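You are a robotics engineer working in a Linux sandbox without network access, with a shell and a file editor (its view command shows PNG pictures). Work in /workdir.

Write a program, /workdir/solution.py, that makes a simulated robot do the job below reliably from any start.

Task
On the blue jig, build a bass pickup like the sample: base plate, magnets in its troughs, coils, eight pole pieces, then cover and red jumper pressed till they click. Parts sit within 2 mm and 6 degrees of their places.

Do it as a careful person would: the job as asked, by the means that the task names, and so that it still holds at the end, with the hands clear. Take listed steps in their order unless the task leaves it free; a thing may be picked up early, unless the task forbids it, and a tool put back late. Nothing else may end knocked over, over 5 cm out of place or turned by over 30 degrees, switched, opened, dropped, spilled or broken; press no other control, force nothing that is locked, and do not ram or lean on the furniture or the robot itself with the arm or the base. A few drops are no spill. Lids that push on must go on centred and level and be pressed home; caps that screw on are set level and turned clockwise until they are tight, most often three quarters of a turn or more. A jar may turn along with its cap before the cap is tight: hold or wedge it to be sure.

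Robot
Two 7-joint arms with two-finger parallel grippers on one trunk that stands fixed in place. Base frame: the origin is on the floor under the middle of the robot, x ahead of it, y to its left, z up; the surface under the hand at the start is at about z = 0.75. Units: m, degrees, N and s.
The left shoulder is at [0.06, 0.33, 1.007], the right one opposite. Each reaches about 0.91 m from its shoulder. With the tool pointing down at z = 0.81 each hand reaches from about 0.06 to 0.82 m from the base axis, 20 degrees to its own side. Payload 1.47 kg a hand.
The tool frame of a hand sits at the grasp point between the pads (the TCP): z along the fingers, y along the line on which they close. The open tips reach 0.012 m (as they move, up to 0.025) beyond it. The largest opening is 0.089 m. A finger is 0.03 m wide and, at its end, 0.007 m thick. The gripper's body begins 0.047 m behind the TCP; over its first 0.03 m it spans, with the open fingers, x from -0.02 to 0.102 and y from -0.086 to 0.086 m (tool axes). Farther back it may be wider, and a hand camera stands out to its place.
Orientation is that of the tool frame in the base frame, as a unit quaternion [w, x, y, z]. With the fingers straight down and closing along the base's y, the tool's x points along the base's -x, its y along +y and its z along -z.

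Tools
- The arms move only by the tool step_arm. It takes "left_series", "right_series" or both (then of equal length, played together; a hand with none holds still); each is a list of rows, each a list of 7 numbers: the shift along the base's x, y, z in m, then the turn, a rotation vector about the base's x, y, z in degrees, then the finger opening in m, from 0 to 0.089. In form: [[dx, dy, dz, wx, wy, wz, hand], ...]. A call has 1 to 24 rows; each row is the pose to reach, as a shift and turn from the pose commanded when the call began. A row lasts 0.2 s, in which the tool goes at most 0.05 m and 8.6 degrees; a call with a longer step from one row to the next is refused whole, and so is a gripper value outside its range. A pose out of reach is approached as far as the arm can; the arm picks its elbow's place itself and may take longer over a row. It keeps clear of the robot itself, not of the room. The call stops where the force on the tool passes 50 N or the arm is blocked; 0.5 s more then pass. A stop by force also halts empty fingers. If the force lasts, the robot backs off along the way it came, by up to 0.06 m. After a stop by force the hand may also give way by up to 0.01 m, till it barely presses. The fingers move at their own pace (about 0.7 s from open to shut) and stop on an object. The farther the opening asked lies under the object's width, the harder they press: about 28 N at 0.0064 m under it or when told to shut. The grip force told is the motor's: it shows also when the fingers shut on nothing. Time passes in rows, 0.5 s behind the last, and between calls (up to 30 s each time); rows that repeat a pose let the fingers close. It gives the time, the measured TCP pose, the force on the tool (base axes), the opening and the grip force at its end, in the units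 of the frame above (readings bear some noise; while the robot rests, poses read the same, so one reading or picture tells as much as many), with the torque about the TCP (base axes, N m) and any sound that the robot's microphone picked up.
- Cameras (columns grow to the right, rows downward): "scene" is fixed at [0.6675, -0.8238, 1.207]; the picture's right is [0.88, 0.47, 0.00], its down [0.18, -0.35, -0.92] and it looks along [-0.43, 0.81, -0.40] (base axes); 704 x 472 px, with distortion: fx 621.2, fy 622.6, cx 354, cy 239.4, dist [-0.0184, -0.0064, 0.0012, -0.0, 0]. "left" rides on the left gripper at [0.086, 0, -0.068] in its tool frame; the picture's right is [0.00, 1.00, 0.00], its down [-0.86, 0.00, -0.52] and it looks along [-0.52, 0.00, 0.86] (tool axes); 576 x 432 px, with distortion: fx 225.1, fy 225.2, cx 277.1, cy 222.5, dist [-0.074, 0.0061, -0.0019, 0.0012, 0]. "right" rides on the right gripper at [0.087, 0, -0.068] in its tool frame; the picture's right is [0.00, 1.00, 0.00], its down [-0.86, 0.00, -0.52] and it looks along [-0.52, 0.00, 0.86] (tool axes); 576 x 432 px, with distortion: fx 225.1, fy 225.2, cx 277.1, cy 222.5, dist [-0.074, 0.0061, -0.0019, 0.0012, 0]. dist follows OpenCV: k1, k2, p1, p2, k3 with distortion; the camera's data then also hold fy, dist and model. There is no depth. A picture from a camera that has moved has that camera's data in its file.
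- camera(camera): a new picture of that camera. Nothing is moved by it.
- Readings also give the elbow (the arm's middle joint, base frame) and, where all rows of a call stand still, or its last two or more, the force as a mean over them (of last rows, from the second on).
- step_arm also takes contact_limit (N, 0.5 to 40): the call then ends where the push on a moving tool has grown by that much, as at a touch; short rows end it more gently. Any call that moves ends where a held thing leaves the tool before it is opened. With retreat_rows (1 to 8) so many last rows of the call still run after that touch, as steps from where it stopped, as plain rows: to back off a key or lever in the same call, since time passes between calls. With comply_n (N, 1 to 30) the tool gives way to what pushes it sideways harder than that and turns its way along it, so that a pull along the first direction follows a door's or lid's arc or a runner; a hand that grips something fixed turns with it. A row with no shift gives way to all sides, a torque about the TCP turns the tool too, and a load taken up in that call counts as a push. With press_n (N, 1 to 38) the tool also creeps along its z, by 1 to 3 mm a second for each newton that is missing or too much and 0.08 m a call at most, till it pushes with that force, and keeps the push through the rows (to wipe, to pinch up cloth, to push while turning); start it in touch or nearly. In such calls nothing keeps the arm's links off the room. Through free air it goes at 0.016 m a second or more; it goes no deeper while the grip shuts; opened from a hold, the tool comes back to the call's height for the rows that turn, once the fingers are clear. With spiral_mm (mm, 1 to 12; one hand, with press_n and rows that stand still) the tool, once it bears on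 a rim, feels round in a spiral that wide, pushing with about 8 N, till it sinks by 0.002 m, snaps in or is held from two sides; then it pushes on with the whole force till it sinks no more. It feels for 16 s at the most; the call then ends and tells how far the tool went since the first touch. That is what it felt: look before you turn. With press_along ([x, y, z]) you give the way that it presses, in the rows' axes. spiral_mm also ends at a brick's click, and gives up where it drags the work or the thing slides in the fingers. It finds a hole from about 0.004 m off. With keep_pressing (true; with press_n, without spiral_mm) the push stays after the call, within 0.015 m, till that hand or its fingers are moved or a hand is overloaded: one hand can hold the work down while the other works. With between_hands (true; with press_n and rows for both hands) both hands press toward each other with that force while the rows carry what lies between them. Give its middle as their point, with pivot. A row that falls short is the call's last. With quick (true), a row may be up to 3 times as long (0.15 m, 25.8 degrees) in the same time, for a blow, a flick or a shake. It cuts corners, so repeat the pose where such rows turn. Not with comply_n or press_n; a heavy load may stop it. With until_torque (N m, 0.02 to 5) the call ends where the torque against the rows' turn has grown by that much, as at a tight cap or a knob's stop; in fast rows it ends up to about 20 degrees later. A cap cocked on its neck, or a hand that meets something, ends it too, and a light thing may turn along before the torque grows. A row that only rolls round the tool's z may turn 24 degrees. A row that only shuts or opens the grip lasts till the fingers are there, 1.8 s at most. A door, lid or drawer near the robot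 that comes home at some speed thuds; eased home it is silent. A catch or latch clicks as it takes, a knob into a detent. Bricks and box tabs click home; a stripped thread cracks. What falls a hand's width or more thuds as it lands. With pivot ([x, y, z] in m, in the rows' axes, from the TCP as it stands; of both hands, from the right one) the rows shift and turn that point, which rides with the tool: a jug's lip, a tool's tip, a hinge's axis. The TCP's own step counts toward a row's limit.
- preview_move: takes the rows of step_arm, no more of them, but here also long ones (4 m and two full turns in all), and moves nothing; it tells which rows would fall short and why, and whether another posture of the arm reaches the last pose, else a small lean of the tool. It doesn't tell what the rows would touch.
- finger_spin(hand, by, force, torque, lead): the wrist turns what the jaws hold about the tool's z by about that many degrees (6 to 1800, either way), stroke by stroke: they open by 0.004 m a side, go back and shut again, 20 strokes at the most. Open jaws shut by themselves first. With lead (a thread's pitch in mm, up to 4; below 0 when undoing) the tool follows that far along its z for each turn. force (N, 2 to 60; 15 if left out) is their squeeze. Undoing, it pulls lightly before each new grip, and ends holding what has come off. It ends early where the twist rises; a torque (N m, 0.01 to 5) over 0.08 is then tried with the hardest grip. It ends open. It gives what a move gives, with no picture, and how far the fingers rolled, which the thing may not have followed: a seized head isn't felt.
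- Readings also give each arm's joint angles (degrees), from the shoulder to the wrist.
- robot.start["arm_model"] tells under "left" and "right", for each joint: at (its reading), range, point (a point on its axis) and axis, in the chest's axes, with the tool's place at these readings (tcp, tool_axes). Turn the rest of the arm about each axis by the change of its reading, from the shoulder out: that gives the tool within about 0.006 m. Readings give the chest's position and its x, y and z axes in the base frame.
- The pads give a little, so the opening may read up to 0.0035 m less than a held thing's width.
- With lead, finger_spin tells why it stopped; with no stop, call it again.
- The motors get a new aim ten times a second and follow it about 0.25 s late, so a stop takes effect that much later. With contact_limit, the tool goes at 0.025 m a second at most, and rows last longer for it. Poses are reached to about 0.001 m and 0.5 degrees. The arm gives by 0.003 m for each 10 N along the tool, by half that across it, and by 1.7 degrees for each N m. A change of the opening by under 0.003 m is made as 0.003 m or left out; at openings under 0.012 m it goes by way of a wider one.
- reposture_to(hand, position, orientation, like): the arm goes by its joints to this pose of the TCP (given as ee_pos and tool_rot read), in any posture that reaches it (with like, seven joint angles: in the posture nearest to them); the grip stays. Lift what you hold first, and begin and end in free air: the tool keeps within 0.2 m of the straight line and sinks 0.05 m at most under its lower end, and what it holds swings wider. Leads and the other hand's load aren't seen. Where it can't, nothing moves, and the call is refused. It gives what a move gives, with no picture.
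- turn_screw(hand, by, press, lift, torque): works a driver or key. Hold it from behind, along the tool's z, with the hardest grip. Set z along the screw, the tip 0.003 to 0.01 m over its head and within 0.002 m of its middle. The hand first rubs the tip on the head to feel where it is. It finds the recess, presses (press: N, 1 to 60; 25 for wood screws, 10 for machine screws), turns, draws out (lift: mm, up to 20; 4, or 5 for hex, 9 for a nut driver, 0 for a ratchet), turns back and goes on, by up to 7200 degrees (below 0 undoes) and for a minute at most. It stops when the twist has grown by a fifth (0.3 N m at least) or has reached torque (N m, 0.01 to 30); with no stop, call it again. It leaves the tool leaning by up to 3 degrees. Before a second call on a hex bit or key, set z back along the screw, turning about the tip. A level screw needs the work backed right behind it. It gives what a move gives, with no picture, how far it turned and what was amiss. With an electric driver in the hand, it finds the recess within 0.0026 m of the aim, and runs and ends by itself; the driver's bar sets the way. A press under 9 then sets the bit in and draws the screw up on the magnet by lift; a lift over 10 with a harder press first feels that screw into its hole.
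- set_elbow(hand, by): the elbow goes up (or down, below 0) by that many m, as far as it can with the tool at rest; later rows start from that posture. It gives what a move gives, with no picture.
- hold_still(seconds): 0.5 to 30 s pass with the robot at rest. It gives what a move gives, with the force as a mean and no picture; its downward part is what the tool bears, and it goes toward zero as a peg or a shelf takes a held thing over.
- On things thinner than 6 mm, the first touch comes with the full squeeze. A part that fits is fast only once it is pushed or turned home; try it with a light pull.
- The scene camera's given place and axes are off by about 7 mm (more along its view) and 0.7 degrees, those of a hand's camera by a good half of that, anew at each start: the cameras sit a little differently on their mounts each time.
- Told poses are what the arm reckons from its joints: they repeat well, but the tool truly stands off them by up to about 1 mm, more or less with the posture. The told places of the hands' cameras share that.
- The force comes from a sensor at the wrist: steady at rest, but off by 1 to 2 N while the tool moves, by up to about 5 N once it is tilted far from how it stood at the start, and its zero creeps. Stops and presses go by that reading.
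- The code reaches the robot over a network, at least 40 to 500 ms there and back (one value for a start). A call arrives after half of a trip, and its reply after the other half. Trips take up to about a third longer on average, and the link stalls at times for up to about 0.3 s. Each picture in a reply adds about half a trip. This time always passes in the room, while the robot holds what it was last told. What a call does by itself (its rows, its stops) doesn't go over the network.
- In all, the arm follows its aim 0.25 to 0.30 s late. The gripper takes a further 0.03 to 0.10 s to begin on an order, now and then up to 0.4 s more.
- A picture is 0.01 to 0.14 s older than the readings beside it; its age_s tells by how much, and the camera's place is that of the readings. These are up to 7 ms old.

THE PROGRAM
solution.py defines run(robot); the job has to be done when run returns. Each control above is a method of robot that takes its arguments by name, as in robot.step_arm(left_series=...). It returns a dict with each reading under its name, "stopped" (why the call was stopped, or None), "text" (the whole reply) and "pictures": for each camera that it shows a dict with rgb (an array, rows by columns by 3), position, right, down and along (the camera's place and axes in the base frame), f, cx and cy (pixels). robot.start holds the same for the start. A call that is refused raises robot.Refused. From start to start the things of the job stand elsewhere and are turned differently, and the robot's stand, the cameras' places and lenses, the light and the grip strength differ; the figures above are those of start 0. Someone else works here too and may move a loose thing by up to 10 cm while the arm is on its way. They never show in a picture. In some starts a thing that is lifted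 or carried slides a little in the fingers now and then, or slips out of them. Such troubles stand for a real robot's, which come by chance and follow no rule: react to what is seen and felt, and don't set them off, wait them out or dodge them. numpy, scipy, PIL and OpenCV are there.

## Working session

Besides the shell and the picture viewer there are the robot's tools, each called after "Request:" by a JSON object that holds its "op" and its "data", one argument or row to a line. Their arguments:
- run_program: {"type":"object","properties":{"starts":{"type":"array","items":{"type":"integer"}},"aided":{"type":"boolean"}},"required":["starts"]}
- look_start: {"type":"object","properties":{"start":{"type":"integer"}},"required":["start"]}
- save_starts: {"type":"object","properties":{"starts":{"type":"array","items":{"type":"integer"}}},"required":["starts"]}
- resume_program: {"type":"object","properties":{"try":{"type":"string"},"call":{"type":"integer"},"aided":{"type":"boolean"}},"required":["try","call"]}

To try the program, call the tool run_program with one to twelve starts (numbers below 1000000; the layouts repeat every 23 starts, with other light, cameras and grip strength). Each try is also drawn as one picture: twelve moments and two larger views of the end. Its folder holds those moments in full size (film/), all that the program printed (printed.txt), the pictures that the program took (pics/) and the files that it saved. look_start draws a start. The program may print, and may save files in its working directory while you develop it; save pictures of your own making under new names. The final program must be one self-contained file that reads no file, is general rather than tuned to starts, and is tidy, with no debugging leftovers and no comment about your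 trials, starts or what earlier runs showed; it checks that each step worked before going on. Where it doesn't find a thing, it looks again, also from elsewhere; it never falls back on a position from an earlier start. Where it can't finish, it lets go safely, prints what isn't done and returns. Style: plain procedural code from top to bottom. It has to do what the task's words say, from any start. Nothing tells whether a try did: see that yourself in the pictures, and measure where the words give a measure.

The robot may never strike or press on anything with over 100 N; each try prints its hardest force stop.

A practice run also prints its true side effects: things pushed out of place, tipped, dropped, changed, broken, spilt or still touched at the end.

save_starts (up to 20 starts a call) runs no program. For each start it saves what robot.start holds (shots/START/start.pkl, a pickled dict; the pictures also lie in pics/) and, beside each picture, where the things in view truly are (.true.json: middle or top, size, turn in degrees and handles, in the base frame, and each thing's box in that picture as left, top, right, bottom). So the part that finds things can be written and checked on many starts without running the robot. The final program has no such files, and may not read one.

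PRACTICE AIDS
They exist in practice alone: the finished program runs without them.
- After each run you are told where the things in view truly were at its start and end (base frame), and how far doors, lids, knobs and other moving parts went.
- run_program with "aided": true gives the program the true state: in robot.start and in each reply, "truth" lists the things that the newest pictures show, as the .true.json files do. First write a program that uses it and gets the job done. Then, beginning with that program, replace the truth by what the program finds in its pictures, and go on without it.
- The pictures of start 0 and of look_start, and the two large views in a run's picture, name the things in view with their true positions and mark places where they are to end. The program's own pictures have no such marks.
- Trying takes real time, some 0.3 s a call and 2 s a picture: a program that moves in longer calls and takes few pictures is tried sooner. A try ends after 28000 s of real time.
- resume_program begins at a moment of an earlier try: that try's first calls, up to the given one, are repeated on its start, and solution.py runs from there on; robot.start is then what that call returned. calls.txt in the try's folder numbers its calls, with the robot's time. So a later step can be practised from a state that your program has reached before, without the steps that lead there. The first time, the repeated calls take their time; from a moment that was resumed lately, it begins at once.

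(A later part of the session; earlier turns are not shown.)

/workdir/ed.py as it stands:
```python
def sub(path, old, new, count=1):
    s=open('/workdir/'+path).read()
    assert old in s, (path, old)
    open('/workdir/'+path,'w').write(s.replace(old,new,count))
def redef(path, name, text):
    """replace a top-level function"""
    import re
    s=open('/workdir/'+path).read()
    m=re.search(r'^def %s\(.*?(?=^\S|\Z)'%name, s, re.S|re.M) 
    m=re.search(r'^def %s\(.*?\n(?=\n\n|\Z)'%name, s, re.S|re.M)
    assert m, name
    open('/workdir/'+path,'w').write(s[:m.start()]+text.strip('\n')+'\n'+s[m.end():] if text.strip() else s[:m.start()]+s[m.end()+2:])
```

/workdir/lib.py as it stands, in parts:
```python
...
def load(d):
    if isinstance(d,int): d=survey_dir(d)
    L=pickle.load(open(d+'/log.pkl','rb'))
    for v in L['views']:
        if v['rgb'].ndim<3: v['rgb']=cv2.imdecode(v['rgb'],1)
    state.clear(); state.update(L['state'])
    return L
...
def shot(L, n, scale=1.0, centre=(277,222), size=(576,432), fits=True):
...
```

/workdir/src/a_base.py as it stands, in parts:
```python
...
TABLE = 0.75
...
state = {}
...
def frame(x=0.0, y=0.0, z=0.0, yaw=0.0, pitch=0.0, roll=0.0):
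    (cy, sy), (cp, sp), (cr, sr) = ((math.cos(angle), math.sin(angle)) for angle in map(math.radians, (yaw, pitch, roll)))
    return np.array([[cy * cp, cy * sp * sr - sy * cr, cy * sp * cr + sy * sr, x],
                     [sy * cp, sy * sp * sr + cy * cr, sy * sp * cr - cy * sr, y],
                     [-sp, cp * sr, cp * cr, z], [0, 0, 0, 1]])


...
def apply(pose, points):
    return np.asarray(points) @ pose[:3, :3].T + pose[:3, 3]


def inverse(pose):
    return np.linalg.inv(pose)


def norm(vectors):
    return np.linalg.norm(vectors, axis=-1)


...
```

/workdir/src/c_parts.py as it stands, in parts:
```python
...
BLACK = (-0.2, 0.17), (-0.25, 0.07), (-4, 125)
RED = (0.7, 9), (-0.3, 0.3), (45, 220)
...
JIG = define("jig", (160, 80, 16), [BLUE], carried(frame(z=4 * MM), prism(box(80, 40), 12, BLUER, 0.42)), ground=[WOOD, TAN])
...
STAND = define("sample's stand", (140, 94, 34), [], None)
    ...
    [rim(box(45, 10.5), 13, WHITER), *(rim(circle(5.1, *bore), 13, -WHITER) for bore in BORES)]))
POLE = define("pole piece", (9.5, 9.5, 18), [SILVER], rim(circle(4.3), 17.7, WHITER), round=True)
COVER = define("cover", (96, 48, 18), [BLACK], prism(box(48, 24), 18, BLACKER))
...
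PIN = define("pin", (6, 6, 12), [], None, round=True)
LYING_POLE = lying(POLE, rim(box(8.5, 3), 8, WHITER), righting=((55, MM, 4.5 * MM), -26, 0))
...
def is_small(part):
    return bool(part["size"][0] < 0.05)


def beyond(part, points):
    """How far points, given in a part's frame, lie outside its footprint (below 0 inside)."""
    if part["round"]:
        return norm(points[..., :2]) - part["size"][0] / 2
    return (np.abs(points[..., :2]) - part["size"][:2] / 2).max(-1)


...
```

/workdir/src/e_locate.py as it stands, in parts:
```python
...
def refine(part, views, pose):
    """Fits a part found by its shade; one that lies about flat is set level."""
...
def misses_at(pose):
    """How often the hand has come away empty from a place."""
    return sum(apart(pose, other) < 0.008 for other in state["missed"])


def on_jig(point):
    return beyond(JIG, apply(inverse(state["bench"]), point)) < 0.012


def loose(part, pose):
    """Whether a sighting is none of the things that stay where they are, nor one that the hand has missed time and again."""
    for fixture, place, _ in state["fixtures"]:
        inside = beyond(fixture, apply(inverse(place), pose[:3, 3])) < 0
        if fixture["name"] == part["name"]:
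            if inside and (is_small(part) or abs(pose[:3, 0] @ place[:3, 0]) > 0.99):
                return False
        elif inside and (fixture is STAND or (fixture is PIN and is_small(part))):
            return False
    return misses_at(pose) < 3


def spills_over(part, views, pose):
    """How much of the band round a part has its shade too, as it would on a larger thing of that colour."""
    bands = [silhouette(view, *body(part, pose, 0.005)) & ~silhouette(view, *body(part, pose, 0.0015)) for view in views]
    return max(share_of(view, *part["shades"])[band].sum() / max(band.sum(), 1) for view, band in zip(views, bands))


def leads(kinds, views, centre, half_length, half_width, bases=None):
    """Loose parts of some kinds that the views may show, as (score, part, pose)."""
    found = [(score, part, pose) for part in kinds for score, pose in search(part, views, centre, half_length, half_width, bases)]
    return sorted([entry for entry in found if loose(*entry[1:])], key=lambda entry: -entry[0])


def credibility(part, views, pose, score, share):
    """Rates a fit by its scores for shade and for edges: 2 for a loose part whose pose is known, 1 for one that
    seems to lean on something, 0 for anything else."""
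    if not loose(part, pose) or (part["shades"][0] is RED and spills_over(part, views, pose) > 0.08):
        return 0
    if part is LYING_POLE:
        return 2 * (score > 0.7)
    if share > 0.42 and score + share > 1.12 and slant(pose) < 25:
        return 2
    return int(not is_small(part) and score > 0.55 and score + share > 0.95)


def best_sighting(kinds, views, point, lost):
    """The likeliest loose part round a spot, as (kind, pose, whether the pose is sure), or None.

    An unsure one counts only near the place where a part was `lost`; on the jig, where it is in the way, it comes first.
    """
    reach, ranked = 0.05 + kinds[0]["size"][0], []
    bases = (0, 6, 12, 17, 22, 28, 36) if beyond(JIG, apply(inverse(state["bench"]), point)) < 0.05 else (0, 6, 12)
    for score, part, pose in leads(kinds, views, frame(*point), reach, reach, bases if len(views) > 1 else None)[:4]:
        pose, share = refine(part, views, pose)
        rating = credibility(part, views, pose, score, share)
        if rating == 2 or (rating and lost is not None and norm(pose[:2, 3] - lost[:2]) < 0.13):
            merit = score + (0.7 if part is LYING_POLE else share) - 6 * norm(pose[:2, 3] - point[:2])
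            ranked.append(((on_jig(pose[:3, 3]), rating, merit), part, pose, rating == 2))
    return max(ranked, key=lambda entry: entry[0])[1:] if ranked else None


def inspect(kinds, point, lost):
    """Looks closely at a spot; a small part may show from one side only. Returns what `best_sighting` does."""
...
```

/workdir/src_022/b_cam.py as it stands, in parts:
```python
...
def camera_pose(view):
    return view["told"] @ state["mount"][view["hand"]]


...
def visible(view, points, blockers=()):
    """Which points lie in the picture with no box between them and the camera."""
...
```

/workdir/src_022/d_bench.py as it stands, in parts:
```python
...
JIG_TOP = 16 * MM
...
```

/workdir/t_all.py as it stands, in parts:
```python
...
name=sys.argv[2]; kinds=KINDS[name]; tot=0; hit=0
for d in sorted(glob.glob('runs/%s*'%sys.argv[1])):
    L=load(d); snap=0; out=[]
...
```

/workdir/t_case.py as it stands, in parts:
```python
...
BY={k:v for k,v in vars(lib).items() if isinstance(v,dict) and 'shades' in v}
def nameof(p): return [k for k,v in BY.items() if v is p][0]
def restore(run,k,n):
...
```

View /workdir/v/a.png

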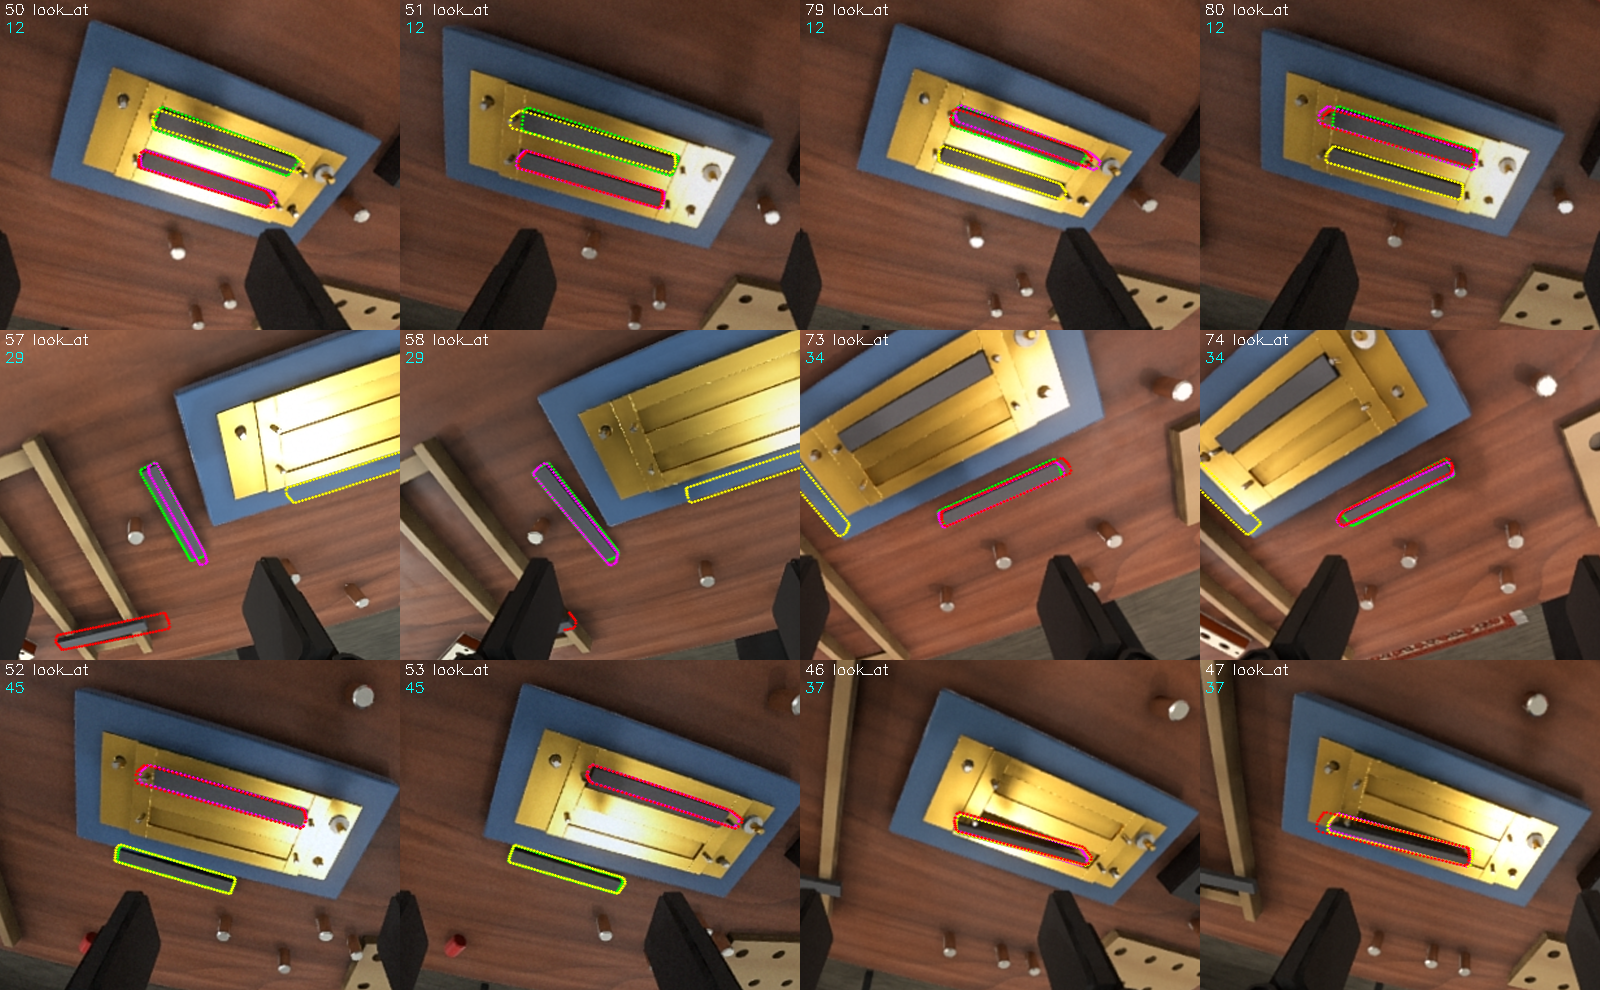

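```bash
cd /workdir && python3 - <<'EOF'
from ed import *
redef('src/e_locate.py','on_jig','''
def on_jig(point):
    return bool(beyond(JIG, apply(inverse(state["bench"]), point)) < 0 and point[2] > TABLE + JIG_TOP - 0.003)
''')
redef('src/e_locate.py','loose','''
def loose(part, pose):
    """Whether a sighting is none of the things that stay where they are, nor one that the hand has missed time and again."""
    for fixture, place, _ in state["fixtures"]:
        distance = beyond(fixture, apply(inverse(place), pose[:3, 3]))
        if fixture["name"] == part["name"]:
            if distance < 0.004 and (is_small(part) or abs(pose[:3, 0] @ place[:3, 0]) > 0.99):
                return False
        elif distance < 0 and (fixture is STAND or (fixture is PIN and is_small(part))):
            return False
    return misses_at(pose) < 3
''')
redef('src/e_locate.py','best_sighting','''
def best_sighting(kinds, views, point, lost):
    """The likeliest loose part round a spot, as (kind, pose, whether the pose is sure), or None.

    An unsure one counts only near the place where a part was `lost`. A large one on the jig is in the way and comes first.
    """
    reach, ranked = 0.05 + kinds[0]["size"][0], []
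    bases = (0, 6, 12, 17, 22, 28, 36) if beyond(JIG, apply(inverse(state["bench"]), point)) < 0.05 else (0, 6, 12)
    for score, part, pose in leads(kinds, views, frame(*point), reach, reach, bases if len(views) > 1 else None)[:4]:
        pose, share = refine(part, views, pose)
        rating = credibility(part, views, pose, score, share)
        near = lost is not None and norm(pose[:2, 3] - lost[:2]) < 0.13
        if rating == 2 or (rating and near):
            merit = score + (0.7 if part is LYING_POLE else share) - 6 * norm(pose[:2, 3] - point[:2])
            ranked.append(((near and on_jig(pose[:3, 3]) and not is_small(part), rating, merit), part, pose, rating == 2))
    return max(ranked, key=lambda entry: entry[0])[1:] if ranked else None
''')
sub('src/e_locate.py','''    if not loose(part, pose) or (part["shades"][0] is RED and spills_over(part, views, pose) > 0.08):
        return 0
''','''    sunk = TABLE + JIG_TOP * (beyond(JIG, apply(inverse(state["bench"]), pose[:3, 3])) < 0) - pose[2, 3]
    if sunk > 0.008 or not loose(part, pose) or (part["shades"][0] is RED and spills_over(part, views, pose) > 0.08):
        return 0
''')
EOF
(for k in magnet pole coil; do python3 t_all.py 022 $k | cut -c1-300; done) > /tmp/o1 & (for k in magnet pole coil; do python3 t_all.py 020 $k | cut -c1-300; done) > /tmp/o2; wait; cat /tmp/o1 /tmp/o2
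```

```text
022/37 v47 SIDE_MAGNET vague g0 e5 t70; v60 SHADED_MAGNET vague g0 e2 t71
magnet 53 of 55 plain hits
pole 49 of 56 plain hits
coil 73 of 73 plain hits
020/12 v51 SHADED_MAGNET sure g0 e2 t0; v54 SHADED_MAGNET sure g0 e1 t0; v57 SHADED_MAGNET sure g0 e1 t0; v60 SHADED_MAGNET sure g0 e1 t0; v80 SHADED_MAGNET sure g0 e1 t0; v83 SHADED_MAGNET sure g0 e2 t0
magnet 40 of 47 plain hits
020/12 v115 POLE sure g0 e23 t0
pole 95 of 96 plain hits
coil 49 of 49 plain hits
```

```bash
cd /workdir && python3 t_show.py 020 12:115:pole && cp v/a.png v/b.png && python3 - <<'EOF'
from t_case import *
L,point=restore('022','35',190)
P=np.array([0.61,-0.072,0.755])
ims=[]
for n in range(176,215):
    if n>=len(L['views']): break
    v=L['views'][n]
    if visible(v,P[None])[0] and norm(camera_pose(v)[:3,3]-P)<0.27:
        f=leads([POLE,LYING_POLE],[v],frame(*P),0.03,0.03)
        print(n,v['tag'],'%.2f'%norm(camera_pose(v)[:3,3]-P),[('%.2f'%s,nameof(p)) for s,p,q in f[:2]])
        ims.append(shot(L,n,3,P,(200,165),fits=False))
while len(ims)%8: ims.append(ims[0]*0)
cv2.imwrite('v/a.png',np.vstack([cv2.imread('v/b.png')]+[np.hstack(ims[i:i+8]) for i in range(0,len(ims),8)]))
EOF
```

```text
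12:115:pole    0.99 POLE [587.  45. 772.] -> [587.  46. 772.] yaw 0 slant 0 share 0.75 2
12:115:pole    0.95 POLE [600.  40. 786.] -> [600.  39. 786.] yaw -0 slant 0 share 0.44 2
12:115:pole    0.90 POLE [581.  66. 778.] -> [581.  67. 778.] yaw 0 slant 0 share 0.69 2
12:115:pole    0.86 POLE [589.  62. 786.] -> [589.  63. 786.] yaw 0 slant 0 share 0.50 2
176 look_at 0.21 [('0.56', 'POLE'), ('0.52', 'LYING_POLE')]
178 look_at 0.22 [('0.53', 'LYING_POLE'), ('0.52', 'POLE')]
179 look_at 0.17 [('0.46', 'POLE'), ('0.45', 'LYING_POLE')]
180 pick 0.21 [('0.51', 'LYING_POLE'), ('0.49', 'POLE')]
181 line_up 0.15 [('0.65', 'POLE'), ('0.44', 'LYING_POLE')]
182 line_up 0.15 [('0.69', 'POLE'), ('0.44', 'LYING_POLE')]
183 placed 0.15 [('0.63', 'POLE'), ('0.41', 'LYING_POLE')]
184 look_down_at 0.22 [('0.54', 'POLE'), ('0.52', 'LYING_POLE')]
195 look_down_at 0.24 []
196 look_down_at 0.22 [('0.57', 'POLE'), ('0.55', 'LYING_POLE')]
198 look_at 0.25 []
208 look_down_at 0.22 [('0.48', 'LYING_POLE'), ('0.46', 'POLE')]
210 look_down_at 0.22 [('0.47', 'POLE'), ('0.42', 'LYING_POLE')]
214 look_down_at 0.27 [('0.44', 'POLE'), ('0.41', 'LYING_POLE')]
```

View /workdir/v/a.png

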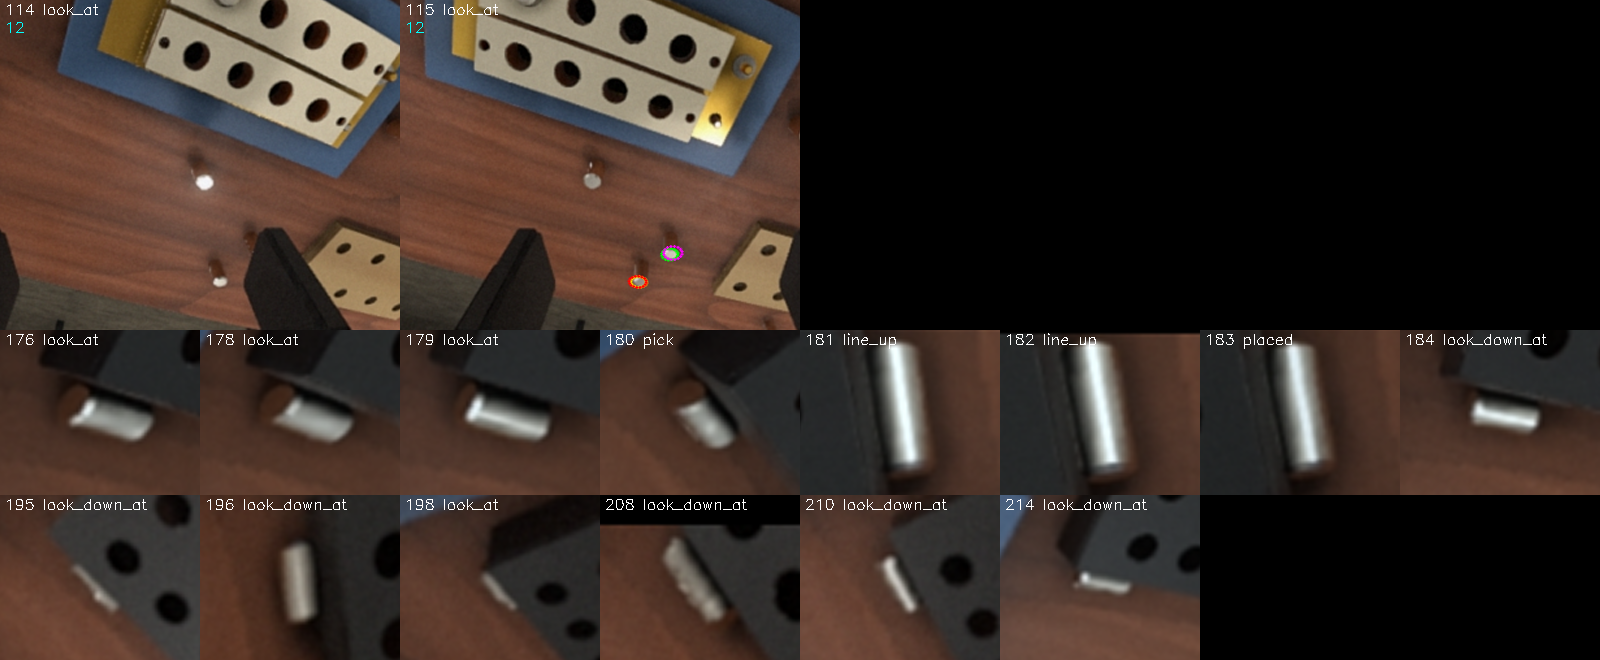

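```bash
cd /workdir && python3 - <<'EOF'
from ed import *
sub('src/e_locate.py','''    sunk = TABLE + JIG_TOP * (beyond(JIG, apply(inverse(state["bench"]), pose[:3, 3])) < 0) - pose[2, 3]
    if sunk > 0.008 or not loose(part, pose) or (part["shades"][0] is RED and spills_over(part, views, pose) > 0.08):
        return 0
''','''    if not loose(part, pose) or (part["shades"][0] is RED and spills_over(part, views, pose) > 0.08):
        return 0
''')
redef('src/e_locate.py','on_jig','''
def off_jig(point):
    """How far a point lies outside the jig's footprint (below 0 inside)."""
    return float(beyond(JIG, apply(inverse(state["bench"]), point)))
''')
redef('src/e_locate.py','loose','''
def loose(part, pose):
    """Whether a sighting can be a loose part: it rests on something, it is none of the things that stay where they are,
    and the hand has not missed it time and again."""
    outside, height = off_jig(pose[:3, 3]), pose[2, 3] - TABLE
    if not (0.008 if outside < 0 else -0.008) < height < (0.045 if outside < part["size"][0] / 2 else 0.013 if is_small(part) else 0.025):
        return False
    for fixture, place, _ in state["fixtures"]:
        distance = beyond(fixture, apply(inverse(place), pose[:3, 3]))
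        if fixture["name"] == part["name"]:
            if distance < 0.004 and (is_small(part) or abs(pose[:3, 0] @ place[:3, 0]) > 0.99):
                return False
        elif distance < 0 and (fixture is STAND or (fixture is PIN and is_small(part))):
            return False
    return misses_at(pose) < 3
''')
sub('src/e_locate.py','''if beyond(JIG, apply(inverse(state["bench"]), point)) < 0.05 else''','''if off_jig(point) < 0.05 else''')
sub('src/e_locate.py','''((near and on_jig(pose[:3, 3]) and not is_small(part), rating, merit)''','''((near and off_jig(pose[:3, 3]) < 0 and not is_small(part), rating, merit)''')
EOF
cat > t_fp.py <<'EOF'
from t_case import *
DARK={**LYING_POLE,'ground':LYING_POLE['ground']+[BLACK]}
for d in sorted(glob.glob('runs/%s*'%sys.argv[1])):
    L=load(d); S=pickle.loads(L['snaps'][0]['state']); state.update(S); state['fixtures']=[(BY[p],a,b) for p,a,b in S['fixtures']]; state['missed']=[]
    views=[L['views'][n] for n in L['snaps'][0]['survey']]
    T=[t for n in L['snaps'][0]['survey'] for t in L['truth'][n] if t['name']=='pole piece']
    o=[]
    for kind in (LYING_POLE,DARK):
        f=leads([kind],views,state['bench'],0.58,0.27)
        o.append(' '.join('%.2f(%d,%d)'%(s,*(apply(inverse(state['bench']),p[:3,3])[:2]*1000)) for s,_,p in f if s>0.58 and min(norm(np.subtract(t['centre'],p[:3,3])[:2]) for t in T)>0.02))
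    print(d[5:],o[0],' || ',o[1],flush=True)
EOF
python3 t_fp.py 020 | cut -c1-220 > /tmp/o1 & python3 t_fp.py 022 | cut -c1-220 > /tmp/o2; wait; cat /tmp/o1 /tmp/o2
```

```text
020_start1 0.59(28,120)  ||  0.61(28,120) 0.60(-562,112)
020_start10 0.59(27,116) 0.59(-35,127)  ||  0.66(-566,205) 0.61(26,116) 0.59(-35,127)
020_start12 0.61(36,112)  ||  0.63(36,112)
020_start13 0.62(-35,127) 0.61(30,117)  ||  0.62(-35,127) 0.62(30,117) 0.60(-564,202) 0.60(546,172)
020_start14 0.61(26,117) 0.58(-530,246)  ||  0.68(-566,199) 0.62(25,117) 0.62(436,-243) 0.61(446,-261) 0.60(559,66) 0.59(425,-235) 0.58(-530,246) 0.58(-41,127)
020_start16 0.63(-357,-50) 0.61(-378,-53) 0.61(25,115) 0.59(-304,-62)  ||  0.64(-357,-50) 0.63(-564,116) 0.63(-564,203) 0.62(25,115) 0.61(-378,-53) 0.59(-304,-62)
020_start18 0.63(-526,257)  ||  0.65(-526,257) 0.60(444,244)
020_start19 0.60(29,118)  ||  0.62(27,118) 0.59(-573,205)
020_start20 0.60(-514,254)  ||  0.74(442,230) 0.62(-567,145) 0.60(-514,254)
020_start3   ||  0.59(-566,208)
020_start7 0.60(24,121)  ||  0.64(-566,210) 0.62(24,121) 0.60(548,19) 0.58(-39,132)
020_start8 0.59(-520,252)  ||  0.67(-566,203) 0.61(410,198) 0.60(-520,252)
022_start23 0.83(-500,260) 0.76(-522,259)  ||  0.83(-500,260) 0.76(-522,259) 0.64(429,236)
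022_start26 0.60(29,119) 0.59(-34,129)  ||  0.62(29,119) 0.60(-569,203) 0.60(-34,129)
022_start28 0.62(30,118) 0.60(-37,128)  ||  0.67(-561,204) 0.64(30,118) 0.60(-37,128)
022_start29 0.85(-526,254) 0.78(-488,260) 0.69(501,-231) 0.62(-509,256)  ||  0.85(-526,254) 0.78(-488,260) 0.70(501,-231) 0.64(448,262) 0.62(-509,256) 0.59(25,120)
022_start34 0.66(-468,263) 0.62(-453,266)  ||  0.67(-468,263) 0.62(-453,266) 0.58(27,119)
022_start35 0.62(31,119) 0.59(-37,129)  ||  0.67(544,51) 0.63(31,119) 0.60(-566,205) 0.59(-37,129)
022_start36 0.59(29,119) 0.58(-35,129)  ||  0.60(29,119) 0.58(-35,129)
022_start37   ||  0.67(-573,208)
022_start38 0.60(28,119) 0.59(-44,189) 0.59(-50,209)  ||  0.62(27,120) 0.61(-568,203) 0.60(-563,115) 0.60(-45,192) 0.59(-50,209)
022_start39 0.60(-526,251) 0.59(29,118)  ||  0.62(-526,251) 0.61(29,118)
022_start44 0.72(-476,262) 0.60(-523,256)  ||  0.76(453,240) 0.76(446,261) 0.72(-476,262) 0.60(-523,256)
022_start45 0.63(30,119)  ||  0.64(30,119) 0.61(-551,204)
```

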